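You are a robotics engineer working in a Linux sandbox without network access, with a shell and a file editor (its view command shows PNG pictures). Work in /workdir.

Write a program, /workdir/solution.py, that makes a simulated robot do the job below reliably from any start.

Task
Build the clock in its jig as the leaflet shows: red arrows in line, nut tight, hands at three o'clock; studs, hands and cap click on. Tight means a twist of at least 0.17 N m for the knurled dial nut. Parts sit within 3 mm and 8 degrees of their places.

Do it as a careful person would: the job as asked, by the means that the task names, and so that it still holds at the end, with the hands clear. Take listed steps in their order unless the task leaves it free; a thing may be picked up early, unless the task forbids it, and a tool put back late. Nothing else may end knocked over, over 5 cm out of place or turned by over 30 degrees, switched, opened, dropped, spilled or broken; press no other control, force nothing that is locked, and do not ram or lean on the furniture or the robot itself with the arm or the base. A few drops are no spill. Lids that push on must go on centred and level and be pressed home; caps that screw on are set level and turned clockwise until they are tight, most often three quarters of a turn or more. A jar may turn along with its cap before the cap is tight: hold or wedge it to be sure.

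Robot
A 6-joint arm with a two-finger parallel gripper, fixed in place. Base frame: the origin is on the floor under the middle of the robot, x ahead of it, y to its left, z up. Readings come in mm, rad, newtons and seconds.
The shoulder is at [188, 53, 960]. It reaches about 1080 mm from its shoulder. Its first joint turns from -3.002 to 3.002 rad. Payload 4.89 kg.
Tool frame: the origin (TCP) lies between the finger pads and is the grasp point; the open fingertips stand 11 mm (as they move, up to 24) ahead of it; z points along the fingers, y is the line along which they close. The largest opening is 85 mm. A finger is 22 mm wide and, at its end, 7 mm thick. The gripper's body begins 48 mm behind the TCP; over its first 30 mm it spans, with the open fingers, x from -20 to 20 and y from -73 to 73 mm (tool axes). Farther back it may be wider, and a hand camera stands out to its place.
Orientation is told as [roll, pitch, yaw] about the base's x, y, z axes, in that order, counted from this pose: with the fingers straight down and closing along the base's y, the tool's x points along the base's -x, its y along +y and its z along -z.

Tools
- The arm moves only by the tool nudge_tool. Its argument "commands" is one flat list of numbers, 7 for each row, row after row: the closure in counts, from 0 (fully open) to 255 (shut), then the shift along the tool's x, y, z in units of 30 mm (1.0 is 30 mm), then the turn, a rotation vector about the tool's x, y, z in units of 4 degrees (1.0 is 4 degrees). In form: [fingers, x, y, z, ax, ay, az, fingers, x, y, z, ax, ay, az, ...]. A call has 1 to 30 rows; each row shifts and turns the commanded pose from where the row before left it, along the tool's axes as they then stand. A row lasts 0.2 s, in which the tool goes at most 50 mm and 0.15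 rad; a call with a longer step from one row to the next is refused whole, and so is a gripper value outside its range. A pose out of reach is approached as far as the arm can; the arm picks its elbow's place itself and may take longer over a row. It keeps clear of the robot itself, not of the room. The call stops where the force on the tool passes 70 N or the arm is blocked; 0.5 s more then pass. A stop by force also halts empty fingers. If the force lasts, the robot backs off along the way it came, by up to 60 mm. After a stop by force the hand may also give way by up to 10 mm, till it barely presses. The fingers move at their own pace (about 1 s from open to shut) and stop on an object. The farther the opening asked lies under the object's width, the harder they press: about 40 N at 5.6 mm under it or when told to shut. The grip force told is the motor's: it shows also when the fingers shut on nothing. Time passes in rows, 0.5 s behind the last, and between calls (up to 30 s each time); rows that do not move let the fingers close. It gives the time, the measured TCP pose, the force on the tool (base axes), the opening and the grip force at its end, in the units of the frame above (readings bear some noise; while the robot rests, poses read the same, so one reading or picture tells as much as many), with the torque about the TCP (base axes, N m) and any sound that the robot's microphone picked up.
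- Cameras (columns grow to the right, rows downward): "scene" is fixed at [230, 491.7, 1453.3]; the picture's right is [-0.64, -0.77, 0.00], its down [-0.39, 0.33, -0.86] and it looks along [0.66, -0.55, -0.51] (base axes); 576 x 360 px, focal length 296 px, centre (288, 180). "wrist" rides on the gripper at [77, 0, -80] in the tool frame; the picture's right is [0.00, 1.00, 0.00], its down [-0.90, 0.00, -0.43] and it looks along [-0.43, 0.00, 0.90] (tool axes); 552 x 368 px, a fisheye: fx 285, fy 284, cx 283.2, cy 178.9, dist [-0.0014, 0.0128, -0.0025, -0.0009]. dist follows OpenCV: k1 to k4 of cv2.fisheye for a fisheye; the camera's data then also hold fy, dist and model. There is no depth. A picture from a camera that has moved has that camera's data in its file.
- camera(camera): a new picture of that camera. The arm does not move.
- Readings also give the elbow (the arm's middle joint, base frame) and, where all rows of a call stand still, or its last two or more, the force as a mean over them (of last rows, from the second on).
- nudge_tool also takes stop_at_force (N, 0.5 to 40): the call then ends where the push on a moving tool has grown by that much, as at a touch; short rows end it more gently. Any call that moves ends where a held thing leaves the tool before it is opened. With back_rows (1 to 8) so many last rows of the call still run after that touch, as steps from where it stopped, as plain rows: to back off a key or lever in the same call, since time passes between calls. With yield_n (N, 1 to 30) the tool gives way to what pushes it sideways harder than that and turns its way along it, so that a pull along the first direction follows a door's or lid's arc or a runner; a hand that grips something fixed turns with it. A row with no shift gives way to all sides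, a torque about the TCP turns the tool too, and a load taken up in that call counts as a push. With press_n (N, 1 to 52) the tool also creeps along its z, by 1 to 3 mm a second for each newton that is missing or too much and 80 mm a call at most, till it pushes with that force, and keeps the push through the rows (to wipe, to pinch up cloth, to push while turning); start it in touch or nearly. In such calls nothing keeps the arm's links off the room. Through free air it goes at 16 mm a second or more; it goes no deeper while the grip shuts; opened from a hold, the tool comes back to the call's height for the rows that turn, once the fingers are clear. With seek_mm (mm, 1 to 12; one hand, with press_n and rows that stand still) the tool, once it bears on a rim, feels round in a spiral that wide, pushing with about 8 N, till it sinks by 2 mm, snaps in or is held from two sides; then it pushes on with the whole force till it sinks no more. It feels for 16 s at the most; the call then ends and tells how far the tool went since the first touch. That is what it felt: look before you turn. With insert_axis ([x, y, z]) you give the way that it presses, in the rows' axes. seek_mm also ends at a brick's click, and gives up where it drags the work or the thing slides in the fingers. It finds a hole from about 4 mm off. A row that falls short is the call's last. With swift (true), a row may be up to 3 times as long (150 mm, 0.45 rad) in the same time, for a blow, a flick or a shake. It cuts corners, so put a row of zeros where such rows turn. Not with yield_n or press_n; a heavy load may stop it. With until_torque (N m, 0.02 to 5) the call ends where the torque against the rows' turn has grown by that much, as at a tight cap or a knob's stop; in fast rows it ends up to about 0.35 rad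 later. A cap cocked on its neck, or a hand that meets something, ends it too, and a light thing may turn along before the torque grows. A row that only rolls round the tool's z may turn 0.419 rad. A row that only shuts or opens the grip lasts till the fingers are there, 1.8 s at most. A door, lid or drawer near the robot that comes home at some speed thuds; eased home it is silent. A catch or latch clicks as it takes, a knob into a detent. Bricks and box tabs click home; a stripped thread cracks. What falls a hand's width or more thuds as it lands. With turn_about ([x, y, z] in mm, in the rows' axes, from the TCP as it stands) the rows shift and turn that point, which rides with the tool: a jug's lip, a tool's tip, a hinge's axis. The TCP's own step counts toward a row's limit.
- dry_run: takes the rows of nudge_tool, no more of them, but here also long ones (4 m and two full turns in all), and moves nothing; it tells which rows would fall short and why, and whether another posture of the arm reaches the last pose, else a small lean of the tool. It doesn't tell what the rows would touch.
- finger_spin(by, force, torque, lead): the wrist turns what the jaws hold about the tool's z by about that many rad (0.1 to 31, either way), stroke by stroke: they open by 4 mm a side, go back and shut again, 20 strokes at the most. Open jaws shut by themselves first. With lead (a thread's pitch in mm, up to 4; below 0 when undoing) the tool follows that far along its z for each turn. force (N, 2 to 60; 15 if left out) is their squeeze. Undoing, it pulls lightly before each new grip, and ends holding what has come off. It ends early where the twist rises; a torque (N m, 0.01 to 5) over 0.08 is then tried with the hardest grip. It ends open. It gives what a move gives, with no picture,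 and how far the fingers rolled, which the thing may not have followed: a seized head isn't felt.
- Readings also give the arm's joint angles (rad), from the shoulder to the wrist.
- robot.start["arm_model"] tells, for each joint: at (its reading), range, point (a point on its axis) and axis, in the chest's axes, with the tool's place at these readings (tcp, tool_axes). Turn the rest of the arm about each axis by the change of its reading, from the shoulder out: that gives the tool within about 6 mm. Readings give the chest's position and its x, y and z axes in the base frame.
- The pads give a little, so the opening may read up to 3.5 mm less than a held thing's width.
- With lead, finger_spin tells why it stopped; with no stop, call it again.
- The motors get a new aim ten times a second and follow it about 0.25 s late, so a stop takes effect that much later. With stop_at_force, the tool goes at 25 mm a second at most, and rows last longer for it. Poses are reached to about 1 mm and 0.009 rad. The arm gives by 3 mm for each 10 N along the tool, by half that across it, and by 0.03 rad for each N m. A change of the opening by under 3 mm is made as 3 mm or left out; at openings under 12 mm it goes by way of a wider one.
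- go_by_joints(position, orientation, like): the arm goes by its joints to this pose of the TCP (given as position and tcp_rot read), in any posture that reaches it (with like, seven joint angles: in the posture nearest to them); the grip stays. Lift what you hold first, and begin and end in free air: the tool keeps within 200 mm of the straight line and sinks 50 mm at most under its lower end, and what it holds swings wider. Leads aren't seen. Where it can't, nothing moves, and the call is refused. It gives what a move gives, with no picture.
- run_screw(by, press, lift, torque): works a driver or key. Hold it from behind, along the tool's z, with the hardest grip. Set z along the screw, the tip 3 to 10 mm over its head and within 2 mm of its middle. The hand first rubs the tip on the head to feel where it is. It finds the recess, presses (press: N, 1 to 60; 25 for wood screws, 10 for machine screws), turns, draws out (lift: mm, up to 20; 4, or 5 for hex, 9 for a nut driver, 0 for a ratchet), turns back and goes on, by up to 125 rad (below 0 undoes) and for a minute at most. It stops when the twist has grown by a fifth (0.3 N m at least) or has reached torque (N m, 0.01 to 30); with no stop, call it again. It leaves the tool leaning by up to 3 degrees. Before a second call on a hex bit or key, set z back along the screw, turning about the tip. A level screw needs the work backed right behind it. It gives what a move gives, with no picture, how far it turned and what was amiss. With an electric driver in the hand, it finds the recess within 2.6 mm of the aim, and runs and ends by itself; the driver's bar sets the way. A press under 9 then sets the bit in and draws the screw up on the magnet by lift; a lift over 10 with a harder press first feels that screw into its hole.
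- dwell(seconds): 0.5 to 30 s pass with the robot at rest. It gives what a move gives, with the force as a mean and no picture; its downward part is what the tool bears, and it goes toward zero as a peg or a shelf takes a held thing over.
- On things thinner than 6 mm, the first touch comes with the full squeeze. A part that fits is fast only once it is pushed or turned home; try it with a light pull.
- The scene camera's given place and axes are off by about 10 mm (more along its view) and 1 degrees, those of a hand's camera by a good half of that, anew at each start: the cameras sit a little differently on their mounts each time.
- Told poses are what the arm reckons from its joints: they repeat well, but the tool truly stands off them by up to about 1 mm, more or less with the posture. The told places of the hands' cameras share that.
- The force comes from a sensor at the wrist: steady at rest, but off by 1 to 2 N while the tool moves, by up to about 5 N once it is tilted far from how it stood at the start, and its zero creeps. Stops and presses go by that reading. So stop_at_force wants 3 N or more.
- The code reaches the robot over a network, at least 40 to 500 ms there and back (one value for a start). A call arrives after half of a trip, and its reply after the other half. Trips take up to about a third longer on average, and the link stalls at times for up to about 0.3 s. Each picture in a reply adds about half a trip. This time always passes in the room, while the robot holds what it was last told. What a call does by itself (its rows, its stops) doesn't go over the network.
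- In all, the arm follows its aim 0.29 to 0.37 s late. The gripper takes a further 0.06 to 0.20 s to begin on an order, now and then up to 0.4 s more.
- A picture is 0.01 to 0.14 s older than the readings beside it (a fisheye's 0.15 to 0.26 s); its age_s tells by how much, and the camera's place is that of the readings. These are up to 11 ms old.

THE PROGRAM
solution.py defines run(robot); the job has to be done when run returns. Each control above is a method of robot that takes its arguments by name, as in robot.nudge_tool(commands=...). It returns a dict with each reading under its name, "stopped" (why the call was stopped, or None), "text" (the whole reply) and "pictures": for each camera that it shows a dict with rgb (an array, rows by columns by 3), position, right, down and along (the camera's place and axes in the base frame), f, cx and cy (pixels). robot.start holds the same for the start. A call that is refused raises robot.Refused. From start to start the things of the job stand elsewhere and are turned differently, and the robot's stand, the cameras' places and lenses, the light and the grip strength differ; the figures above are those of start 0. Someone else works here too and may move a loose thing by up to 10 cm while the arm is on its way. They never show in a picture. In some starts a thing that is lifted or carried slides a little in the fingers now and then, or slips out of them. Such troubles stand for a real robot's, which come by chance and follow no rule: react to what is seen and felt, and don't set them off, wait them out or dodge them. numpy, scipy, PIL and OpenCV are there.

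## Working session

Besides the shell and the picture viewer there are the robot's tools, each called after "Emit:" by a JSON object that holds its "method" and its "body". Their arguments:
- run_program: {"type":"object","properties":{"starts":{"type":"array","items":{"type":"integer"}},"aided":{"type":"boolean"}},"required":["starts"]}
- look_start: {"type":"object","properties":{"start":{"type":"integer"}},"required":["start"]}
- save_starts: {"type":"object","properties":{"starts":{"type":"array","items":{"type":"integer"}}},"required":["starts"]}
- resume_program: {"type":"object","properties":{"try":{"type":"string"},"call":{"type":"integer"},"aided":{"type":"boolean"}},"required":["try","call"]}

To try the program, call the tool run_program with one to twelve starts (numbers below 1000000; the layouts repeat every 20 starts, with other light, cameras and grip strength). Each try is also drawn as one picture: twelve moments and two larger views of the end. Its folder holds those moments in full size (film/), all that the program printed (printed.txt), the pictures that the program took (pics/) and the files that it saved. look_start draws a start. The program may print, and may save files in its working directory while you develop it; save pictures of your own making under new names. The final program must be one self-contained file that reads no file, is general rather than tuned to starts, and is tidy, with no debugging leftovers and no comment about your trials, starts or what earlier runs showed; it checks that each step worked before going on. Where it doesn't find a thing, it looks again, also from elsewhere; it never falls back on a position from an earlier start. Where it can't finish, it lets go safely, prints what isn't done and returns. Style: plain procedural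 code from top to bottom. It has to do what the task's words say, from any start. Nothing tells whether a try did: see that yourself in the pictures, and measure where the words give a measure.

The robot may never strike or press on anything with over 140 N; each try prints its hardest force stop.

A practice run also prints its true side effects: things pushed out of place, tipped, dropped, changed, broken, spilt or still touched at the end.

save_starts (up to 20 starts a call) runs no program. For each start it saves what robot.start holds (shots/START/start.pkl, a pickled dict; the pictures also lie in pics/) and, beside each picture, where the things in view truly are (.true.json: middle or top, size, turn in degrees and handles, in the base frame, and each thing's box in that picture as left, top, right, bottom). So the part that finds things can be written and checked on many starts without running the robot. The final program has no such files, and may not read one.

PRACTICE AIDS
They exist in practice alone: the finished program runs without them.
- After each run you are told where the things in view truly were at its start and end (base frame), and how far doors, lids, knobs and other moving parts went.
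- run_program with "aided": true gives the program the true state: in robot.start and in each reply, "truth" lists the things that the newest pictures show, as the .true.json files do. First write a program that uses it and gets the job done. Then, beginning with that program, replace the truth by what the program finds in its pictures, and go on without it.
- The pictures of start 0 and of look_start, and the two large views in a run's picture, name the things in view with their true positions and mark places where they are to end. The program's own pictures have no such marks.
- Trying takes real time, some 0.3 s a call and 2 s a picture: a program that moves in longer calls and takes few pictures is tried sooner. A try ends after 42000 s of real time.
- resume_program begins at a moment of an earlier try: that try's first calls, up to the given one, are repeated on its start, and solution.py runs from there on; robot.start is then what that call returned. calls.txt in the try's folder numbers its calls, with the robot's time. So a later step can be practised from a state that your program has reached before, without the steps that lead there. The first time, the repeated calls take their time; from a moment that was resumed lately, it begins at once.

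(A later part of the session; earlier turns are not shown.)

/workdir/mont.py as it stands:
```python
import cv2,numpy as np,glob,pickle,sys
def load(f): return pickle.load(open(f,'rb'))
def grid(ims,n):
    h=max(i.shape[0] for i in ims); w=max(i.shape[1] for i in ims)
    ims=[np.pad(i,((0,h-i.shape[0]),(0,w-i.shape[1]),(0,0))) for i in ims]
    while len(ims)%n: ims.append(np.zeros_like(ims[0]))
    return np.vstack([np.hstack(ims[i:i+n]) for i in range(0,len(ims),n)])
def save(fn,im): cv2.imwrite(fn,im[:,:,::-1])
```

View /workdir/runs/037_start279/film.png

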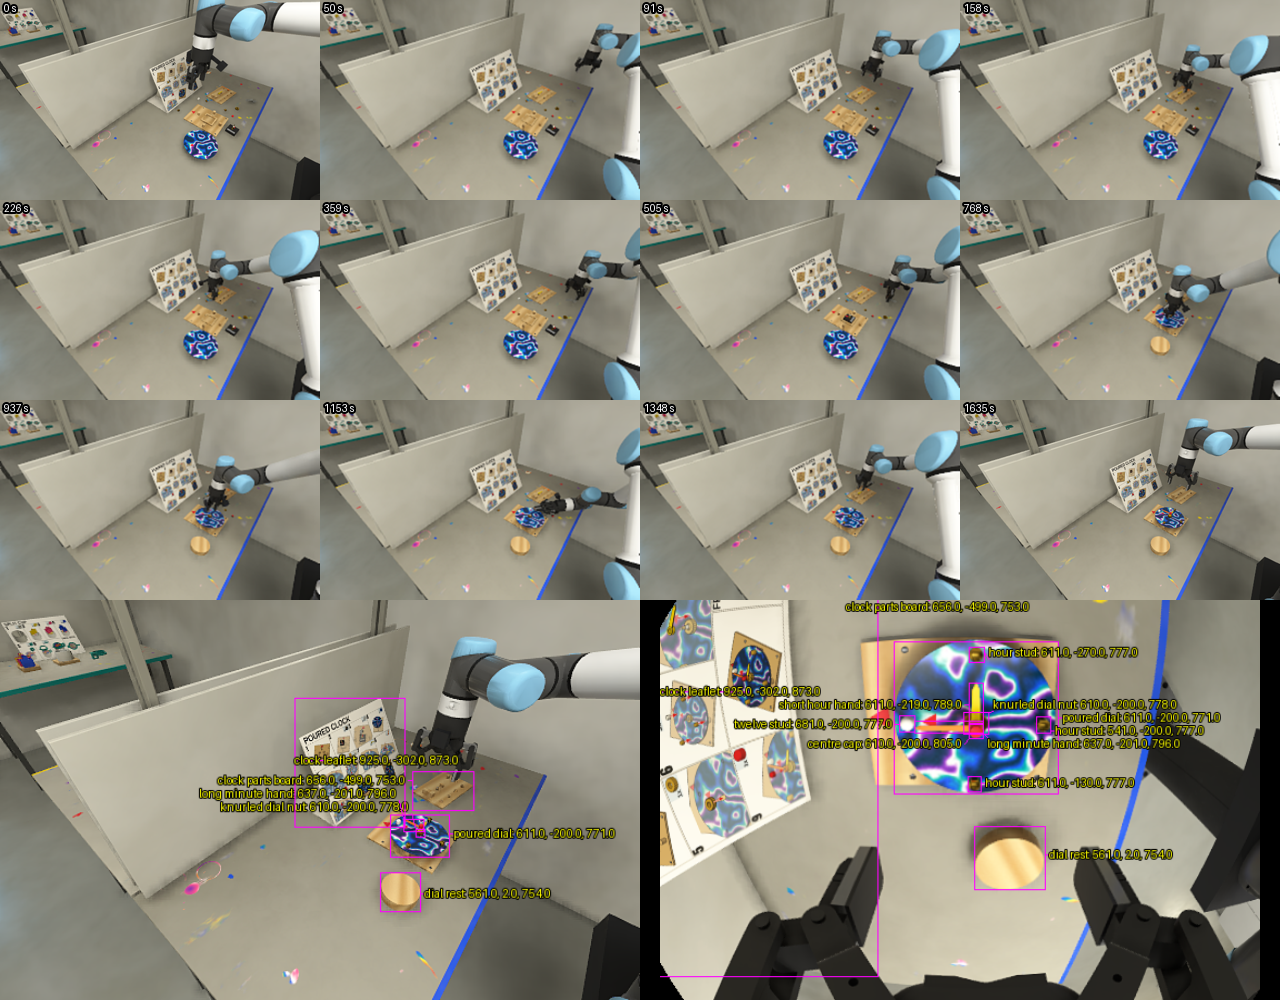

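```bash
cd /workdir; mkdir -p src_v6; cp src/*.py src_v6/; cp solution.py good_037.py; cat lg.sh; head -c 1500 runs/037_start279/calls.txt; for s in 270 271 272 273 274 275 276 277 278 279; do echo $s; cat runs/037_start$s/printed.txt | head -20; grep -c . runs/037_start$s/calls.txt; grep -i -o -E "thud|crack|snap|click" runs/037_start$s/calls.txt | sort | uniq -c; done
```

```text
#!/bin/bash
# lg.sh rundir fromstep tostep [all]: show the log of these steps
awk -v a=$2 -v b=$3 '/> =====/{s=$3} s>=a&&s<=b' /workdir/runs/$1/log.txt | { if [ -z "$4" ]; then grep -E "^  >|stopped|'H'|seek|spin|finge"; else grep -v dwell; fi; } | sed -E "s/ M=\[[^]]*\]//; s/nudge //; s/; the commanded pose now lies[^\"]*//; s/'stop_at_force'/saf/; s/ +/ /g; s/\[ /[/g; s/ \]/]/g" | cut -c1-220
1 2.3 s nudge_tool
2 3.4 s dwell
3 3.4 s camera
4 6.2 s nudge_tool
5 7.3 s dwell
6 7.3 s camera
7 10.1 s nudge_tool
8 11.2 s dwell
9 11.2 s camera
10 14.6 s nudge_tool
11 15.7 s dwell
12 15.8 s camera
13 18.7 s nudge_tool
14 19.8 s dwell
15 19.9 s camera
16 22.8 s nudge_tool
17 23.9 s dwell
18 24.0 s camera
19 26.2 s nudge_tool
20 27.2 s dwell
21 27.3 s camera
22 31.1 s nudge_tool
23 32.2 s dwell
24 32.2 s camera
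25 34.4 s nudge_tool
26 35.5 s dwell
27 35.5 s camera
28 38.7 s nudge_tool
29 39.8 s dwell
30 39.9 s camera
31 42.6 s nudge_tool
32 43.7 s dwell
33 43.8 s camera
34 50.1 s nudge_tool
35 51.2 s dwell
36 51.3 s camera
37 53.5 s nudge_tool
38 54.6 s dwell
39 54.6 s camera
40 57.0 s nudge_tool
41 58.1 s dwell
42 58.2 s camera
43 60.5 s nudge_tool
44 61.6 s dwell
45 61.7 s camera
46 64.3 s nudge_tool
47 65.3 s dwell
48 65.4 s camera
49 68.2 s nudge_tool
50 69.2 s dwell
51 69.3 s camera
52 72.1 s nudge_tool
53 73.2 s dwell
54 73.2 s camera
55 75.6 s nudge_tool
56 76.7 s dwell
57 76.8 s camera
58 78.9 s nudge_tool
59 80.0 s dwell
60 80.1 s camera
61 82.3 s nudge_tool
62 83.3 s dwell
63 83.4 s camera
64 90.8 s nudge_tool
65 91.8 s dwell
66 91.9 s camera
67 96.3 s nudge_tool
68 97.4 s dwell
69 97.5 s camera
70 101.8 s nudge_tool
71 102.9 s dwell
72 103.0 s camera
73 108.0 s nudge_tool
74 109.1 s dwell
75 109.2 s camera
76 113.5 s nudge_tool
77 114.6 s dwell
78 114.7 s camera
79 119.1 s nudge_tool
80 120.1 s dwell
81 120.2 s camera
82 125.6 s nudge_tool
83 126.7 s dwell
84 126270
The clock is built.
669
271
The clock is built.
704
272
The clock is built.
696
273
The clock is built.
725
274
The clock is built.
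752
275
The clock is built.
672
276
The clock is built.
721
277
The clock is built.
713
278
The clock is built.
725
279
white stud: the arm was stopped (stopped in row 8: the held thing left the tool; the commanded pose is now the measured one)
minute hand: the arm was stopped (stopped in row 9: the held thing left the tool; the commanded pose is now the measured one)
The clock is built.
809
```

```bash
cd /workdir && cat sv.py devrun.py | head -220
```

```text
"""sv.py rundir name call call ... : overlay of held-part fits"""
from devrun import *
def lv(d,c):
    v=loadv(glob.glob(f'/workdir/runs/{d}/v{c:04d}*')[0]); mount[:]=v['mount']; return v
def calls(d,a,b): return [int(os.path.basename(f)[1:5]) for f in sorted(glob.glob(f'/workdir/runs/{d}/v*.pkl')) if a<=int(os.path.basename(f)[1:5])<=b]
def tru(v,key): return [(t['centre'],t['yaw'],t['tilt']) for t in v['truth'] or [] if key in t['name']]
def over(v,form,T,half=70,scale=3,ctr=None,sp=1.5):
    p=carry(T,edge_points(form['solids'],carry(inverse(T),eye_of(v)),sp)[0]); p=p[in_sight(v,p)]
    return draw(v,p,scale,half,carry(T,form['middle']) if ctr is None else ctr)
"""dev wrapper: logs calls, saves views and a checkpoint at each step"""
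import lib,sys,traceback
from lib import *
cur=[0]
def dump(robot,i,f=None):
    cur[0]=i
    st=dict(i=i,v=3,world={k:w['pose'] for k,w in world.items()},lost=dict(lost),built=list(built),arm=dict(arm),mount=mount.copy(),cast=cast.copy(),n=robot.n,handled=set(handled),shunned=list(shunned))
    pickle.dump(st,open(f or f'ck{i:02d}.pkl','wb'))
ALL=dict(FORMS,jig=JIG,room=ROOM,leaflet=LEAFLET,**{'dial rest':DIAL_REST})
def restore(f):
    st=load(f); world.clear(); lost.clear(); lost.update(st['lost']); built[:]=st['built']; arm.update(st['arm']); mount[:]=st['mount']; cast[:]=st['cast']; shunned[:]=st.get('shunned',[]); handled.clear(); handled.update(st.get('handled',st['built']))
    for k,T in st['world'].items():
        if k!='unknown': remember(k,ALL[k],T)
    if 'v' not in st and st['i']>=3: st['i']+=1
    if st.get('v',1)<3 and st['i']>7: st['i']=7+(st['i']-7)//2
    return st
R=[None]
def say(*a):
    if R[0]: print('  >',*a,file=R[0].log,flush=True)
def wrapf(name,fmt):
    f=getattr(lib,name)
    def g(*a,**k):
        r=f(*a,**k); say(name,fmt(r,*a,**k)); return r
    setattr(lib,name,g)
wrapf('check_grip',lambda r,v:f"{arm['held']} q={len(arm['looks'])} {pp(arm['grip'])}")
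wrapf('track',lambda r,v,n,*a:f"{n[0]} q={r:.2f} {pp(pose_of('dial' if 'dial' in n else n[0]))}")
wrapf('descend',lambda r,*a:f"left {r:.1f}")
wrapf('hover',lambda r,rb,g,h:f"err {(arm['tool']-raised(r,h))[:3,3]} {angle_between(arm['tool'],r):.1f} tool {eul(r)}")
wrapf('best_grasp',lambda r,n,*a:f"{n} room {r[1]:.1f} "+(f"cost {r[0]['cost']:.1f} exact {r[0]['exact']} tool {eul(pose_of(n)@r[0]['tool'])}" if r[0] else ''))
wrapf('best_rim_grasp',lambda r,*a:str(r))
wrapf('sits_right',lambda r,n,*a:f"{n} {r} {pp(pose_of(n))}")
_lk=lib.likeness
def lk(views,name,T,*a,**k):
    r=_lk(views,name,T,*a,**k); who=sys._getframe(1).f_code.co_name
    if who in('sight_again','seen_in_place') and (who!='seen_in_place' or r[1]<.35): say(who,name,f'q={r[1]:.2f} moved {(r[0]-T)[:3,3]} {angle_between(T,r[0]):.1f} -> {pp(r[0])}')
    return r
lib.likeness=lk
_rc=lib.recognise
def rc(views,name,T):
    r=_rc(views,name,T); say('recognise',name,f'q={r[1]:.2f} {pp(r[0])}'); return r
lib.recognise=rc
wrapf('look_at_seat',lambda r,rb,n,*a:f"{n} "+(pp(pose_of(n)) if n in world else 'none'))
wrapf('park',lambda r,rb,n:n)
_rec=lib.recover
def rec(robot):
    dump(robot,cur[0],f'ckR{robot.n}.pkl'); say('RECOVER',robot.n); _rec(robot)
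lib.recover=rec
def main(robot,ck=None,until=99,verbose=False,patch=None):
    t0=time.time(); robot=Spy(robot,verbose); R[0]=robot; first=0
    if ck:
        st=restore(ck); first=st['i']; robot.n=st['n']
        if patch: patch(robot)
        if 'ckR' in ck: _rec(robot)
    else: note(robot.start); arm['aim']=arm['tool']
    try:
        for i,(step,name) in enumerate(lib.STEPS):
            if first<=i<until:
                dump(robot,i); robot.tag=f'_{i:02d}'; say('=====',i,step.__name__,name,round(time.time()-t0)); lib.attempt(robot,step,name)
        dump(robot,min(until,len(lib.STEPS)))
        if until==99: withdraw(robot)
    except Exception: print(traceback.format_exc()[-700:] if not isinstance(sys.exc_info()[1],Setback) else f"FAILED: {sys.exc_info()[1]}")
    print('calls',robot.n,'wall',round(time.time()-t0))
def with_drops(names,seed,tilt=0.0):
    """practice only: let each named part fall once while it is carried to its seat"""
    rng=np.random.default_rng(seed); todo=set(names); _ins=lib.insert
    def ins(robot,name):
        if name in todo:
            todo.discard(name)
            goal=best_goal(name,arm['grip'],arm['width'],releases(name))[0]
            ps=route(arm['aim'],raised(goal@inverse(arm['grip']),50))
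            if ps:
                k=int(rng.uniform(0,1)*len(ps)); 
                if k: follow(robot,ps[:k])
                if rng.uniform()<tilt:
                    for _ in range(20):
                        T=raised(turned_about(arm['aim'][:3,3],toward(rng.uniform(0,360)),rng.uniform(30,70))@arm['aim'],30)
                        p2=route(arm['aim'],T)
                        if p2 and room_along([T],30)>10: follow(robot,p2); break
                say('DROP',name,pp(arm['tool']@arm['grip']))
                set_fingers(robot,arm['width']+10); set_fingers(robot,0)
                raise Setback('dropped for practice')
        return _ins(robot,name)
    lib.insert=ins
def fail_dial_once():
    _l=lib.lower_into_place; n=[0]
    def f(robot,home,slack):
        if arm['held']=='dial' and not n[0]: n[0]=1; raise Setback('practice')
        return _l(robot,home,slack)
    lib.lower_into_place=f

def no_push_in_insert():
    _p=lib.push_down
    def f(robot,force,rows=6,**o):
        if sys._getframe(1).f_code.co_name=='insert': return
        return _p(robot,force,rows,**o)
    lib.push_down=f
def random_drops(robot,count,tilt=0.15):
    seed=int(np.asarray(robot.start['pictures']['wrist']['rgb']).sum()); rng=np.random.default_rng(seed)
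    names=[str(n) for n in rng.choice(['movement','hanger','nut','white stud',*BRASS_STUDS,'hour hand','minute hand','cap'],count,replace=False)]
    print('drops:',names); with_drops(names,seed,tilt)
```

```bash
cd /workdir && cat > endtruth.py <<'EOF'
from sv import *
import sys
for d in sorted(glob.glob('runs/03[1-5]_start*')):
    fs=sorted(glob.glob(d+'/v*_*.pkl')); rows={}
    for f in fs:
        m=os.path.basename(f)[:-4].split('_')
        try: st=int(m[1])
        except: continue
        v=load(f)
        for t in v.get('truth') or []:
            for k in ('movement','hanger','poured dial'):
                if k in t['name']: rows[(k,'pre' if st<=4 else 'mid' if st==5 else 'post' if st>6 else 'x')]=(np.round(t['centre'][:3],1).tolist(),round(t['yaw'],1))
    if rows: print(d[5:],' | '.join(f'{k[0][:4]}-{k[1]} {v[1]}' for k,v in sorted(rows.items()) if k[1]!='x'), [v[0] for k,v in rows.items() if k==('hanger','post')])
EOF
timeout 550 python3 endtruth.py
```

```text
032_start209 hang-mid -88.0 | hang-post -90.0 | hang-pre -88.0 | move-mid -90.0 | move-post -90.0 | move-pre -90.0 | pour-mid -88.0 | pour-post -90.0 | pour-pre -88.0 [[781.0, -200.0, 758.0]]
032_start210 hang-mid -91.0 | hang-post -71.0 | hang-pre -91.0 | move-mid -90.0 | move-post -69.0 | move-pre -90.0 | pour-mid -88.0 | pour-post -69.0 | pour-pre -88.0 [[593.0, -165.0, 767.0]]
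032_start211 hang-mid -89.0 | hang-post -91.0 | hang-pre -89.0 | move-mid -90.0 | move-post -90.0 | move-pre -90.0 | pour-mid -89.0 | pour-post -92.0 | pour-pre -89.0 [[680.0, -200.0, 758.0]]
032_start212 hang-mid -91.0 | hang-post -92.0 | hang-pre -91.0 | move-mid -90.0 | move-post -90.0 | move-pre -90.0 | pour-mid -88.0 | pour-post -90.0 | pour-pre -88.0 [[731.0, -201.0, 758.0]]
032_start213 hang-pre 84.0 | move-pre -90.0 | pour-pre -89.0 []
032_start214 hang-mid -92.0 | hang-post -92.0 | hang-pre -92.0 | move-mid -90.0 | move-post -90.0 | move-pre -90.0 | pour-mid -88.0 | pour-post -89.0 | pour-pre -88.0 [[630.0, -101.0, 758.0]]
032_start215 hang-pre -123.0 | move-pre 152.0 | pour-pre -38.0 []
032_start216 hang-mid -87.0 | hang-post -88.0 | hang-pre -89.0 | move-mid -90.0 | move-post -90.0 | move-pre -90.0 | pour-mid -89.0 | pour-post -92.0 | pour-pre -89.0 [[630.0, -49.0, 758.0]]
034_start230 hang-mid -89.0 | hang-post -89.0 | hang-pre -89.0 | move-mid -90.0 | move-post -89.0 | move-pre -90.0 | pour-mid -88.0 | pour-post -89.0 | pour-pre -88.0 [[580.0, -150.0, 758.0]]
034_start231 hang-pre -18.0 | move-pre -90.0 | pour-pre -102.0 []
034_start233 hang-pre 116.0 | move-pre -90.0 | pour-pre -89.0 []
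034_start234 hang-mid -90.0 | hang-post -90.0 | hang-pre -90.0 | move-mid -90.0 | move-post -89.0 | move-pre -90.0 | pour-mid -89.0 | pour-post -89.0 | pour-pre -89.0 [[630.0, -100.0, 758.0]]
034_start235 hang-mid -91.0 | hang-post -91.0 | hang-pre -90.0 | move-mid -90.0 | move-post -90.0 | move-pre -90.0 | pour-mid -87.0 | pour-post -88.0 | pour-pre -87.0 [[730.0, -251.0, 758.0]]
034_start237 hang-mid -90.0 | hang-post -89.0 | hang-pre -90.0 | move-mid -90.0 | move-post -89.0 | move-pre -90.0 | pour-mid -87.0 | pour-post -90.0 | pour-pre -87.0 [[680.0, -199.0, 758.0]]
034_start238 hang-mid -92.0 | hang-post -92.0 | hang-pre -92.0 | move-mid -90.0 | move-post -90.0 | move-pre -90.0 | pour-mid -88.0 | pour-post -90.0 | pour-pre -88.0 [[730.0, -151.0, 758.0]]
034_start239 hang-mid -89.0 | hang-post -90.0 | hang-pre -89.0 | move-mid -90.0 | move-post -89.0 | move-pre -90.0 | pour-mid -89.0 | pour-post -92.0 | pour-pre -89.0 [[630.0, -199.0, 758.0]]
035_start250 hang-mid -90.0 | hang-post -92.0 | hang-pre -90.0 | move-mid -90.0 | move-post -90.0 | move-pre -90.0 | pour-mid -88.0 | pour-post -91.0 | pour-pre -88.0 [[580.0, -151.0, 758.0]]
035_start251 hang-pre -91.0 | move-mid -90.0 | move-post -90.0 | move-pre -90.0 | pour-mid -89.0 | pour-post -91.0 | pour-pre -89.0 []
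035_start253 hang-pre -90.0 | move-mid -90.0 | move-post -90.0 | move-pre -90.0 | pour-mid -89.0 | pour-post -90.0 | pour-pre -89.0 []
035_start254 hang-mid -90.0 | hang-post -92.0 | hang-pre -90.0 | move-mid -90.0 | move-post -90.0 | move-pre -90.0 | pour-mid -89.0 | pour-post -91.0 | pour-pre -89.0 [[629.0, -101.0, 758.0]]
035_start257 hang-mid -90.0 | hang-post -91.0 | hang-pre -90.0 | move-mid -90.0 | move-post -90.0 | move-pre -90.0 | pour-mid -87.0 | pour-post -90.0 | pour-pre -87.0 [[680.0, -201.0, 758.0]]
035_start259 hang-mid -91.0 | hang-post -92.0 | hang-pre -90.0 | move-mid -90.0 | move-post -90.0 | move-pre -90.0 | pour-mid -89.0 | pour-post -91.0 | pour-pre -89.0 [[630.0, -200.0, 758.0]]
```

Emit:
{"method": "run_program", "body": {"starts": [260,261,262,263,264,265,266,267,268,269]}}

```text
start 260: the program ran to its end; ended at 1603 s after 778 calls; force stops 0; side effects: none; picture: runs/038_start260/film.png
truly, at the start (base frame, mm): clock movement middle [561.0, -322.0, 768.0], turned -19.0 degrees; clock hanger middle [564.0, -187.0, 745.0], turned 133.0 degrees; poured dial middle [635.0, 55.0, 771.0], turned -40.0 degrees; knurled dial nut middle [658.0, -465.0, 744.0], turned 8.0 degrees; twelve stud middle [716.0, -192.0, 755.0], turned -138.0 degrees; hour stud middle [838.0, -597.0, 747.0], turned 72.0 degrees; hour stud middle [615.0, -433.0, 747.0], turned 71.0 degrees; hour stud middle [662.0, -592.0, 747.0], turned 128.0 degrees; short hour hand middle [779.0, -451.0, 759.0], turned -95.0 degrees; long minute hand middle [782.0, -528.0, 759.0], turned -95.0 degrees; centre cap middle [697.0, -324.0, 745.0], turned -40.0 degrees
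truly, at the end (base frame, mm): poured dial middle [710.0, -200.0, 771.0], turned -90.0 degrees; knurled dial nut middle [710.0, -200.0, 778.0], turned 36.0 degrees; twelve stud middle [780.0, -200.0, 777.0], turned 114.0 degrees; hour stud middle [640.0, -200.0, 777.0], turned 171.0 degrees; hour stud middle [710.0, -270.0, 777.0], turned -133.0 degrees; hour stud middle [710.0, -130.0, 777.0], turned 63.0 degrees; short hour hand middle [709.0, -219.0, 789.0], turned -91.0 degrees; long minute hand middle [736.0, -200.0, 796.0], turned -90.0 degrees; centre cap middle [710.0, -200.0, 805.0], turned -40.0 degrees; clock leaflet middle [956.0, -299.0, 873.0], turned -89.0 degrees; dial rest middle [635.0, 55.0, 754.0], turned -65.0 degrees; clock parts board middle [769.0, -457.0, 753.0], turned -95.0 degrees
nut: the arm was stopped (stopped in row 6: the held thing left the tool; the commanded pose is now the measured one)
brass stud A: the brass stud A has slipped out
The clock is built.

start 261: the program ran to its end; ended at 1428 s after 689 calls; force stops 0; side effects: none; picture: runs/038_start261/film.png
truly, at the start (base frame, mm): clock movement middle [760.0, -593.0, 768.0], turned -70.0 degrees; clock hanger middle [541.0, -78.0, 745.0], turned -89.0 degrees; poured dial middle [607.0, 122.0, 771.0], turned -35.0 degrees; knurled dial nut middle [485.0, -372.0, 744.0], turned -44.0 degrees; twelve stud middle [596.0, -408.0, 747.0], turned -139.0 degrees; hour stud middle [705.0, -100.0, 755.0], turned -102.0 degrees; hour stud middle [805.0, -453.0, 747.0], turned 22.0 degrees; hour stud middle [575.0, -354.0, 747.0], turned 137.0 degrees; short hour hand middle [711.0, -385.0, 759.0], turned -89.0 degrees; long minute hand middle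 [721.0, -461.0, 759.0], turned -89.0 degrees; centre cap middle [796.0, -331.0, 745.0], turned -49.0 degrees
truly, at the end (base frame, mm): poured dial middle [661.0, -100.0, 771.0], turned -90.0 degrees; knurled dial nut middle [660.0, -100.0, 778.0], turned -14.0 degrees; twelve stud middle [731.0, -99.0, 777.0], turned -74.0 degrees; hour stud middle [591.0, -100.0, 777.0], turned -63.0 degrees; hour stud middle [661.0, -170.0, 777.0], turned -121.0 degrees; hour stud middle [660.0, -30.0, 777.0], turned 50.0 degrees; short hour hand middle [660.0, -119.0, 789.0], turned -90.0 degrees; long minute hand middle [687.0, -100.0, 796.0], turned -89.0 degrees; centre cap middle [660.0, -100.0, 805.0], turned -30.0 degrees; dial rest middle [607.0, 122.0, 754.0], turned -60.0 degrees; clock leaflet middle [976.0, -102.0, 873.0], turned -86.0 degrees; clock parts board middle [701.0, -392.0, 753.0], turned -89.0 degrees
movement: the arm was stopped (stopped in row 15: the held thing left the tool; the commanded pose is now the measured one)
The clock is built.

start 262: the program ran to its end; ended at 1608 s after 814 calls; force stops 0; side effects: none; picture: runs/038_start262/film.png
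truly, at the start (base frame, mm): clock movement middle [415.0, -221.0, 768.0], turned 162.0 degrees; clock hanger middle [454.0, -463.0, 745.0], turned 25.0 degrees; poured dial middle [514.0, 147.0, 771.0], turned -78.0 degrees; knurled dial nut middle [398.0, -431.0, 744.0], turned 0.0 degrees; twelve stud middle [610.0, -237.0, 755.0], turned -26.0 degrees; hour stud middle [546.0, -452.0, 755.0], turned 38.0 degrees; hour stud middle [623.0, -282.0, 747.0], turned 150.0 degrees; hour stud middle [687.0, -450.0, 747.0], turned 38.0 degrees; short hour hand middle [598.0, -447.0, 759.0], turned -90.0 degrees; long minute hand middle [607.0, -523.0, 759.0], turned -90.0 degrees; centre cap middle [455.0, -366.0, 745.0], turned 20.0 degrees; dial rest middle [514.0, 147.0, 754.0], turned -103.0 degrees; clock leaflet middle [814.0, -132.0, 873.0], turned -93.0 degrees
truly, at the end (base frame, mm): poured dial middle [561.0, -150.0, 771.0], turned -92.0 degrees; knurled dial nut middle [560.0, -150.0, 778.0], turned 15.0 degrees; twelve stud middle [631.0, -152.0, 777.0], turned -67.0 degrees; hour stud middle [563.0, -80.0, 777.0], turned 80.0 degrees; hour stud middle [558.0, -220.0, 777.0], turned -110.0 degrees; hour stud middle [491.0, -147.0, 777.0], turned -141.0 degrees; short hour hand middle [560.0, -168.0, 789.0], turned -93.0 degrees; long minute hand middle [587.0, -151.0, 796.0], turned -92.0 degrees; centre cap middle [561.0, -150.0, 805.0], turned 31.0 degrees; clock leaflet middle [814.0, -132.0, 873.0], turned -93.0 degrees; dial rest middle [514.0, 147.0, 754.0], turned -103.0 degrees; clock parts board middle [589.0, -453.0, 753.0], turned -90.0 degrees
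brass stud C: the arm was stopped (stopped in row 4: the held thing left the tool; the commanded pose is now the measured one)
The clock is built.

start 263: the program ran to its end; ended at 1477 s after 712 calls; force stops 0; side effects: none; picture: runs/038_start263/film.png
truly, at the start (base frame, mm): clock movement middle [610.0, -612.0, 768.0], turned 122.0 degrees; clock hanger middle [846.0, -298.0, 745.0], turned -26.0 degrees; poured dial middle [750.0, 60.0, 771.0], turned -30.0 degrees; knurled dial nut middle [647.0, -378.0, 744.0], turned -80.0 degrees; twelve stud middle [823.0, -371.0, 747.0], turned 134.0 degrees; hour stud middle [601.0, -166.0, 747.0], turned -52.0 degrees; hour stud middle [691.0, -641.0, 747.0], turned -17.0 degrees; hour stud middle [644.0, -473.0, 747.0], turned -130.0 degrees; short hour hand middle [815.0, -507.0, 759.0], turned -81.0 degrees; long minute hand middle [835.0, -581.0, 759.0], turned -81.0 degrees; centre cap middle [579.0, -376.0, 746.0], turned 46.0 degrees; clock parts board middle [806.0, -515.0, 753.0], turned -81.0 degrees
truly, at the end (base frame, mm): poured dial middle [710.0, -200.0, 771.0], turned -90.0 degrees; knurled dial nut middle [710.0, -200.0, 778.0], turned -59.0 degrees; twelve stud middle [780.0, -201.0, 777.0], turned 61.0 degrees; hour stud middle [710.0, -130.0, 777.0], turned 3.0 degrees; hour stud middle [710.0, -270.0, 777.0], turned -148.0 degrees; hour stud middle [640.0, -200.0, 777.0], turned -170.0 degrees; short hour hand middle [710.0, -219.0, 789.0], turned -91.0 degrees; long minute hand middle [737.0, -201.0, 796.0], turned -91.0 degrees; centre cap middle [710.0, -200.0, 805.0], turned 66.0 degrees; dial rest middle [750.0, 60.0, 754.0], turned -55.0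 degrees; clock leaflet middle [1026.0, -297.0, 873.0], turned -86.0 degrees; clock parts board middle [806.0, -515.0, 753.0], turned -81.0 degrees
The clock is built.

start 264: the program ran to its end; ended at 1268 s after 637 calls; force stops 0; side effects: none; picture: runs/038_start264/film.png
truly, at the start (base frame, mm): clock movement middle [511.0, -461.0, 768.0], turned 24.0 degrees; clock hanger middle [571.0, -373.0, 745.0], turned 47.0 degrees; poured dial middle [611.0, 129.0, 771.0], turned -77.0 degrees; knurled dial nut middle [765.0, -262.0, 744.0], turned -157.0 degrees; twelve stud middle [740.0, -542.0, 747.0], turned -178.0 degrees; hour stud middle [610.0, -307.0, 747.0], turned 100.0 degrees; hour stud middle [648.0, -499.0, 747.0], turned -24.0 degrees; short hour hand middle [745.0, -398.0, 759.0], turned -79.0 degrees; long minute hand middle [768.0, -472.0, 759.0], turned -79.0 degrees
truly, at the end (base frame, mm): poured dial middle [661.0, -100.0, 771.0], turned -90.0 degrees; knurled dial nut middle [660.0, -100.0, 778.0], turned -151.0 degrees; twelve stud middle [731.0, -100.0, 777.0], turned -70.0 degrees; hour stud middle [661.0, -30.0, 777.0], turned 49.0 degrees; hour stud middle [591.0, -100.0, 777.0], turned -81.0 degrees; hour stud middle [661.0, -170.0, 777.0], turned -175.0 degrees; short hour hand middle [661.0, -119.0, 789.0], turned -90.0 degrees; long minute hand middle [687.0, -101.0, 796.0], turned -91.0 degrees; centre cap middle [660.0, -100.0, 805.0], turned -135.0 degrees; dial rest middle [611.0, 129.0, 754.0], turned -102.0 degrees; clock leaflet middle [974.0, -178.0, 873.0], turned -87.0 degrees; clock parts board middle [737.0, -406.0, 753.0], turned -79.0 degrees
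The clock is built.

start 265: the program ran to its end; ended at 826 s after 398 calls; force stops 0; side effects: none; picture: runs/038_start265/film.png
truly, at the start (base frame, mm): clock movement middle [767.0, -68.0, 768.0], turned 96.0 degrees; clock hanger middle [467.0, -304.0, 749.0], turned -166.0 degrees; poured dial middle [483.0, 153.0, 771.0], turned -52.0 degrees; knurled dial nut middle [447.0, -321.0, 744.0], turned 38.0 degrees; twelve stud middle [620.0, -492.0, 747.0], turned 85.0 degrees; hour stud middle [649.0, 73.0, 747.0], turned 43.0 degrees; hour stud middle [726.0, -468.0, 747.0], turned -159.0 degrees; hour stud middle [471.0, -411.0, 747.0], turned -159.0 degrees; short hour hand middle [626.0, -315.0, 759.0], turned -119.0 degrees; long minute hand middle [596.0, -386.0, 759.0], turned -119.0 degrees; centre cap middle [418.0, -70.0, 745.0], turned -95.0 degrees; clock leaflet middle [912.0, -40.0, 873.0], turned -91.0 degrees
truly, at the end (base frame, mm): clock movement middle [610.0, -50.0, 776.0], turned -90.0 degrees; clock hanger middle [630.0, -50.0, 759.0], turned -90.0 degrees; poured dial middle [483.0, 153.0, 771.0], turned -52.0 degrees; hour stud middle [649.0, 70.0, 747.0], turned -43.0 degrees; centre cap middle [418.0, -70.0, 745.0], turned -95.0 degrees; clock leaflet middle [912.0, -40.0, 873.0], turned -91.0 degrees
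dial: the fingers met the dial's rim
dial: the fingers met the dial's rim
dial: the fingers met the dial's rim
dial: the fingers met the dial's rim
dial: the fingers met the dial's rim
dial: the fingers met the dial's rim
dial: the fingers met the dial's rim
dial: the fingers met the dial's rim
Stopped: the dial keeps failing. Not done: dial, nut, white stud, brass stud A, brass stud B, brass stud C, hour hand, minute hand, cap.

start 266: the program ran to its end; ended at 1663 s after 771 calls; force stops 0; side effects: none; picture: runs/038_start266/film.png
truly, at the start (base frame, mm): clock movement middle [796.0, -300.0, 768.0], turned -67.0 degrees; clock hanger middle [839.0, -387.0, 753.0], turned -174.0 degrees; poured dial middle [685.0, 58.0, 771.0], turned -81.0 degrees; knurled dial nut middle [603.0, -209.0, 744.0], turned -109.0 degrees; twelve stud middle [828.0, -123.0, 755.0], turned 177.0 degrees; hour stud middle [836.0, -172.0, 755.0], turned 147.0 degrees; hour stud middle [744.0, -103.0, 755.0], turned 145.0 degrees; hour stud middle [733.0, -310.0, 747.0], turned 127.0 degrees; short hour hand middle [799.0, -452.0, 759.0], turned -91.0 degrees; long minute hand middle [806.0, -529.0, 759.0], turned -91.0 degrees; centre cap middle [632.0, -314.0, 746.0], turned -31.0 degrees
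truly, at the end (base frame, mm): poured dial middle [760.0, -150.0, 771.0], turned -90.0 degrees; knurled dial nut middle [760.0, -150.0, 778.0], turned -95.0 degrees; twelve stud middle [830.0, -150.0, 777.0], turned 116.0 degrees; hour stud middle [759.0, -220.0, 777.0], turned -166.0 degrees; hour stud middle [690.0, -150.0, 777.0], turned -144.0 degrees; hour stud middle [760.0, -80.0, 777.0], turned 69.0 degrees; short hour hand middle [760.0, -169.0, 789.0], turned -90.0 degrees; long minute hand middle [787.0, -150.0, 796.0], turned -91.0 degrees; centre cap middle [760.0, -150.0, 805.0], turned -11.0 degrees; dial rest middle [685.0, 58.0, 754.0], turned -106.0 degrees; clock leaflet middle [1020.0, -276.0, 873.0], turned -95.0 degrees; clock parts board middle [781.0, -459.0, 753.0], turned -87.0 degrees
hanger: the fingers closed to 0.0 mm on the hanger
The clock is built.

start 267: the program ran to its end; ended at 1559 s after 768 calls; force stops 0; side effects: none; picture: runs/038_start267/film.png
truly, at the start (base frame, mm): clock movement middle [654.0, -523.0, 768.0], turned 28.0 degrees; clock hanger middle [699.0, -126.0, 760.0], turned 7.0 degrees; poured dial middle [716.0, 87.0, 771.0], turned -84.0 degrees; knurled dial nut middle [653.0, -328.0, 744.0], turned -168.0 degrees; twelve stud middle [722.0, -354.0, 747.0], turned 148.0 degrees; hour stud middle [793.0, -216.0, 755.0], turned -122.0 degrees; hour stud middle [658.0, -211.0, 755.0], turned 123.0 degrees; hour stud middle [676.0, -318.0, 747.0], turned 127.0 degrees; short hour hand middle [803.0, -505.0, 759.0], turned -74.0 degrees; long minute hand middle [832.0, -577.0, 759.0], turned -74.0 degrees; centre cap middle [516.0, -531.0, 745.0], turned 12.0 degrees
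truly, at the end (base frame, mm): poured dial middle [710.0, -199.0, 771.0], turned -89.0 degrees; knurled dial nut middle [710.0, -200.0, 778.0], turned 152.0 degrees; twelve stud middle [780.0, -199.0, 777.0], turned 59.0 degrees; hour stud middle [711.0, -269.0, 777.0], turned -50.0 degrees; hour stud middle [640.0, -200.0, 777.0], turned -117.0 degrees; hour stud middle [709.0, -129.0, 777.0], turned 39.0 degrees; short hour hand middle [710.0, -218.0, 789.0], turned -90.0 degrees; long minute hand middle [737.0, -199.0, 796.0], turned -90.0 degrees; centre cap middle [710.0, -200.0, 805.0], turned 62.0 degrees; clock leaflet middle [1014.0, -323.0, 873.0], turned -84.0 degrees; dial rest middle [716.0, 87.0, 754.0], turned -109.0 degrees; clock parts board middle [795.0, -514.0, 753.0], turned -74.0 degrees
The clock is built.

start 268: the program ran to its end; ended at 1470 s after 719 calls; force stops 0; side effects: none; picture: runs/038_start268/film.png
truly, at the start (base frame, mm): clock movement middle [557.0, -129.0, 768.0], turned 141.0 degrees; clock hanger middle [619.0, -400.0, 745.0], turned -24.0 degrees; poured dial middle [704.0, 254.0, 771.0], turned -40.0 degrees; knurled dial nut middle [576.0, -291.0, 744.0], turned 99.0 degrees; twelve stud middle [673.0, -316.0, 747.0], turned -133.0 degrees; hour stud middle [516.0, -242.0, 747.0], turned -174.0 degrees; hour stud middle [659.0, -88.0, 755.0], turned 157.0 degrees; hour stud middle [594.0, -309.0, 747.0], turned -42.0 degrees; short hour hand middle [820.0, -363.0, 759.0], turned -106.0 degrees; long minute hand middle [808.0, -439.0, 759.0], turned -106.0 degrees; centre cap middle [748.0, -188.0, 746.0], turned -178.0 degrees
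truly, at the end (base frame, mm): poured dial middle [710.0, -49.0, 771.0], turned -91.0 degrees; knurled dial nut middle [711.0, -50.0, 778.0], turned 121.0 degrees; twelve stud middle [780.0, -51.0, 777.0], turned -81.0 degrees; hour stud middle [711.0, 21.0, 777.0], turned 60.0 degrees; hour stud middle [709.0, -119.0, 777.0], turned -31.0 degrees; hour stud middle [640.0, -48.0, 777.0], turned -76.0 degrees; short hour hand middle [710.0, -69.0, 789.0], turned -91.0 degrees; long minute hand middle [737.0, -50.0, 796.0], turned -91.0 degrees; centre cap middle [711.0, -50.0, 805.0], turned -178.0 degrees; clock leaflet middle [996.0, -9.0, 873.0], turned -89.0 degrees; dial rest middle [704.0, 254.0, 754.0], turned -65.0 degrees; clock parts board middle [809.0, -367.0, 753.0], turned -106.0 degrees
movement: the arm was stopped as it rose (stopped in row 5: the held thing left the tool; the commanded pose is now the measured one)
The clock is built.

start 269: the program ran to its end; ended at 1353 s after 674 calls; force stops 0; side effects: none; picture: runs/038_start269/film.png
truly, at the start (base frame, mm): clock movement middle [604.0, -450.0, 768.0], turned 92.0 degrees; clock hanger middle [601.0, -220.0, 745.0], turned -131.0 degrees; poured dial middle [650.0, 39.0, 771.0], turned -55.0 degrees; knurled dial nut middle [692.0, -331.0, 744.0], turned 173.0 degrees; twelve stud middle [636.0, -528.0, 747.0], turned 68.0 degrees; hour stud middle [642.0, -367.0, 747.0], turned 38.0 degrees; hour stud middle [584.0, -318.0, 747.0], turned -42.0 degrees; short hour hand middle [816.0, -425.0, 759.0], turned -82.0 degrees; long minute hand middle [836.0, -499.0, 759.0], turned -82.0 degrees; centre cap middle [705.0, -470.0, 746.0], turned 170.0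 degrees
truly, at the end (base frame, mm): poured dial middle [760.0, -201.0, 771.0], turned -90.0 degrees; knurled dial nut middle [760.0, -200.0, 778.0], turned -176.0 degrees; twelve stud middle [830.0, -200.0, 777.0], turned 71.0 degrees; hour stud middle [760.0, -271.0, 777.0], turned -121.0 degrees; hour stud middle [690.0, -201.0, 777.0], turned -161.0 degrees; hour stud middle [760.0, -131.0, 777.0], turned 83.0 degrees; short hour hand middle [760.0, -219.0, 789.0], turned -90.0 degrees; long minute hand middle [787.0, -201.0, 796.0], turned -90.0 degrees; centre cap middle [760.0, -201.0, 805.0], turned -157.0 degrees; clock leaflet middle [1051.0, -153.0, 873.0], turned -93.0 degrees; clock parts board middle [808.0, -433.0, 753.0], turned -82.0 degrees; dial rest middle [650.0, 39.0, 754.0], turned -80.0 degrees
The clock is built.
```

View /workdir/runs/038_start265/film.png

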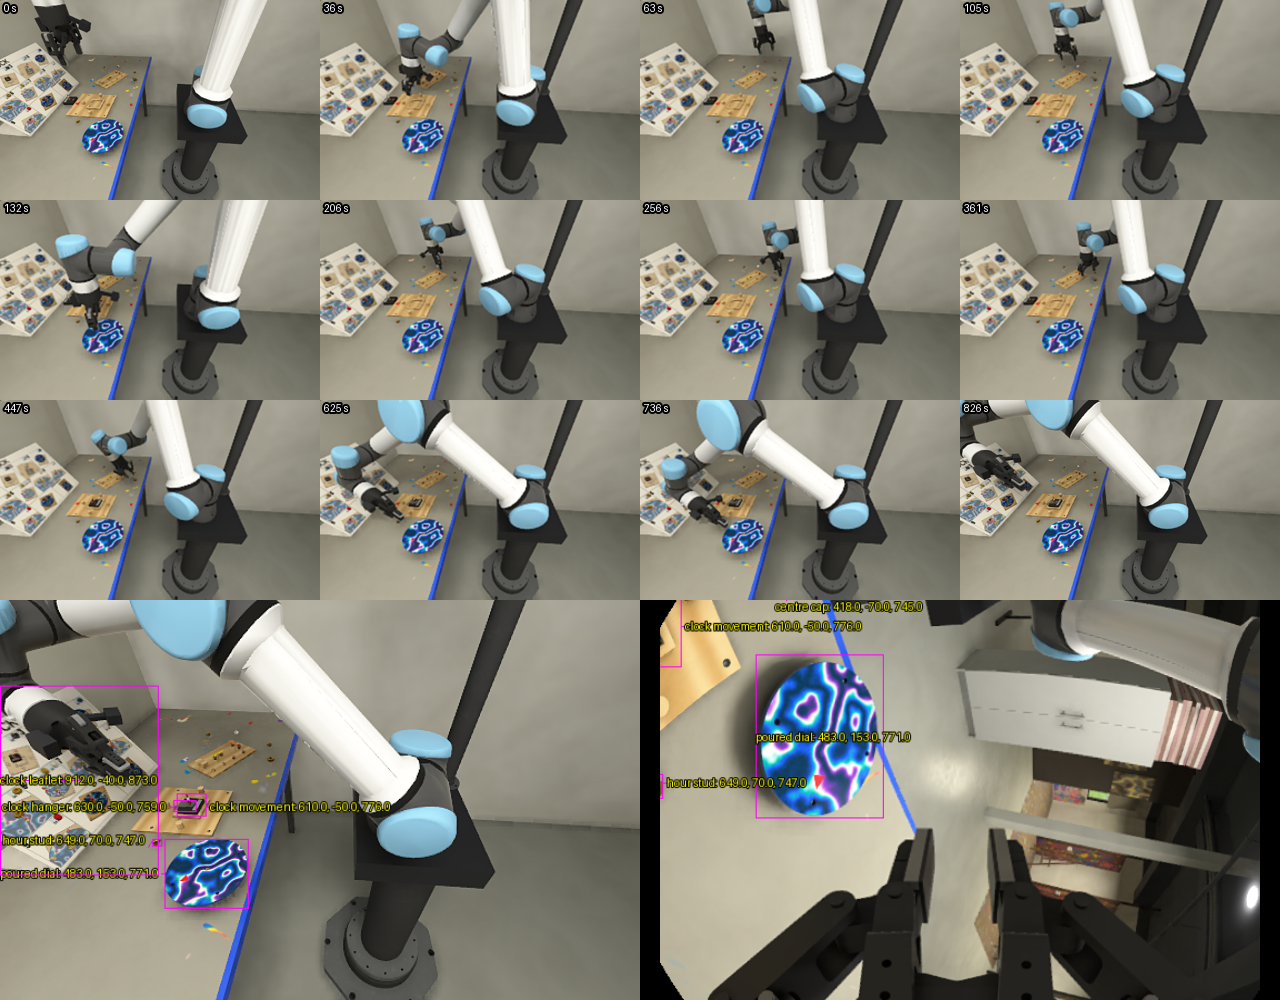

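```bash
cd /workdir; ls runs/038_start265 | head -20; ls runs/038_start265/pics | wc -l; ls runs/038_start265/pics | tail -12; sed -n '285,345p' runs/038_start265/calls.txt | tr '\n' ';'; sed -n 1,60p lib.py
```

```text
calls.txt
film
film.png
pics
printed.txt
solution.py
218
416_wrist.json
416_wrist.png
419_wrist.json
419_wrist.png
424_wrist.json
424_wrist.png
434_wrist.json
434_wrist.png
437_wrist.json
437_wrist.png
442_wrist.json
442_wrist.png
285 572.8 s camera;286 577.9 s nudge_tool;287 579.1 s dwell;288 579.4 s camera;289 582.4 s nudge_tool;290 588.6 s nudge_tool;291 591.4 s nudge_tool;292 592.7 s dwell;293 592.9 s camera;294 594.2 s nudge_tool;295 596.3 s nudge_tool;296 598.2 s nudge_tool;297 599.5 s dwell;298 602.4 s nudge_tool;299 604.5 s nudge_tool;300 607.8 s nudge_tool;301 609.0 s dwell;302 609.3 s camera;303 614.3 s nudge_tool;304 615.6 s dwell;305 615.9 s camera;306 619.1 s nudge_tool;307 625.2 s nudge_tool;308 628.1 s nudge_tool;309 629.3 s dwell;310 629.6 s camera;311 631.8 s nudge_tool;312 633.7 s nudge_tool;313 634.9 s dwell;314 637.8 s nudge_tool;315 640.1 s nudge_tool;316 643.4 s nudge_tool;317 644.7 s dwell;318 645.0 s camera;319 650.0 s nudge_tool;320 651.3 s dwell;321 651.5 s camera;322 654.9 s nudge_tool;323 661.0 s nudge_tool;324 663.9 s nudge_tool;325 665.1 s dwell;326 665.4 s camera;327 666.6 s nudge_tool;328 668.8 s nudge_tool;329 670.6 s nudge_tool;330 671.9 s dwell;331 674.7 s nudge_tool;332 676.8 s nudge_tool;333 680.2 s nudge_tool;334 681.4 s dwell;335 681.7 s camera;336 686.7 s nudge_tool;337 688.0 s dwell;338 688.3 s camera;339 691.6 s nudge_tool;340 697.7 s nudge_tool;341 700.6 s nudge_tool;342 701.8 s dwell;343 702.1 s camera;344 704.2 s nudge_tool;345 706.3 s nudge_tool;import glob,pickle
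for _f in sorted(glob.glob('/workdir/src/[a-z]_*.py')): exec(compile(open(_f).read(),_f,'exec'))
from mont import grid,save,load
def oldview(f):
    d=load(f); T=np.eye(4); T[:3,:3]=d['R']; T[:3,3]=d['p']
    v=new_view(d['pic'],T,d['r']['grip_width']); v['truth']=d['truth']; return v
def draw(view,pts,scale=3,half=None,ctr=None,col=(0,255,0)):
    uv=project(view,pts) if len(pts) else np.zeros((0,2))
    im=view['rgb']; o=np.zeros(2)
    if half:
        c=project(view,ctr) if ctr is not None else uv.mean(0)
        o=np.round(c).astype(int)-half
        im=cv2.warpAffine(im,np.array([[1,0,-o[0]],[0,1,-o[1]]],float),(2*half,2*half))
    im=cv2.resize(im,None,fx=scale,fy=scale,interpolation=cv2.INTER_CUBIC)
    for p in (uv-o+.5)*scale-.5: cv2.circle(im,(int(round(p[0])),int(round(p[1]))),1 if scale>2.5 else 0,col,-1)
    return im
import os,time
np.set_printoptions(suppress=True,linewidth=200,precision=2); import warnings; warnings.simplefilter("ignore")
def eul(T): return np.round(Rotation.from_matrix((T@FINGERS_DOWN)[:3,:3]).as_euler('xyz',degrees=True),1)
def peul(T): return np.round(Rotation.from_matrix(T[:3,:3]).as_euler('xyz',degrees=True),1)
class Spy:
    """logs calls, keeps truth"""
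    def __init__(s,robot,verbose=False):
        s.r=robot; s.start=robot.start; s.Refused=robot.Refused; s.truth=robot.start.get('truth'); s.verbose=verbose; s.n=0; s.log=open('log.txt','w'); s.tag=''
    def __getattr__(s,name):
        def call(**kw):
            s.n+=1
            r=getattr(s.r,name)(**kw)
            if r.get('truth') and name=='camera': s.truth=r['truth']
            if name not in('camera',):
                std=('time','position','tcp_rot','ft_force','torque','grip_width','finger_force','joint','elbow','chest','mean force')
                extra=[l for l in r['text'].split('\n') if not l.startswith(std)]
                o={k:v for k,v in kw.items() if k not in('commands','insert_axis')}; o.update({'rows':len(kw['commands'])//7} if 'commands' in kw else {}); o.update({'H':r['heard']} if 'heard' in r else {})
                line=f"#{s.n} {r.get('time')} {name[:5]} {o if name!='dwell' else ''} p={r.get('position')} F={r.get('mean force',r.get('ft_force'))} M={r.get('torque')} w={r.get('grip_width')}/{r.get('finger_force')} {str(extra or '').replace('; the commanded pose is now the measured one','').replace('the force on the tool changed by as much as was asked','FORCE')}"
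                print(line,file=s.log,flush=True)
                if s.verbose and (name!='dwell' or s.verbose>1): print(line)
            return r
        return call
_look=look
def look(robot):
    v=_look(robot); v['truth']=robot.truth; v['call']=robot.n; v['mount']=mount.copy(); v['aim']=arm['aim']
    pickle.dump({k:x for k,x in v.items() if k!='smooth'},open(f'v{robot.n:04d}{robot.tag}.pkl','wb')); return v
def begin(robot,verbose=False):
    robot=Spy(robot,verbose); note(robot.start); arm['aim']=arm['tool']; 
    arm['counts']=0 if robot.start['finger_force']<5 and opening()>84 else counts_for(opening()-(8 if robot.start['finger_force']>5 else 0)); return robot
def truth(robot,name): return [t for t in robot.truth if name in t['name']]
def tr(robot,name): return [(t['centre'],t['yaw'],t['tilt'],t['foot_top_z']) for t in truth(robot,name)]
def aimcam(c,dist,yaw,pitch,roll=0,up=0.15):
    T=hand_pose((0,0,0),yaw,pitch,roll); R=T[:3,:3]
    d=unit(R@np.array([-0.43,0,0.9])-up*R@np.array([-0.9,0,-0.43]))
    T[:3,3]=np.array(c)-d*dist-R@np.array([77,0,-80]); return T
def pp(T): return f'{T[:3,3]} {peul(T)}'
def rep(tag=''):
    r=arm['reply']; print(tag,'p',arm['tool'][:3,3],'F',r.get('mean force',r['ft_force']),'M',r['torque'],'w',r['grip_width'],r['finger_force'],r['stopped'] or '',[l for l in r['text'].split('\n') if not l.startswith(('time','position','tcp_rot','ft_force','torque','grip_width','finger_force','joint','elbow','chest','mean force'))] or '')
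FLAT=[2,2,.2,.1,.1,3]
def views(robot,c,dist,ops):
    o=[]
    for op in ops: go(robot,aimcam(c,dist,*op)); o.append(look(robot))
    return o
def align0(robot,goal,n=2):
```

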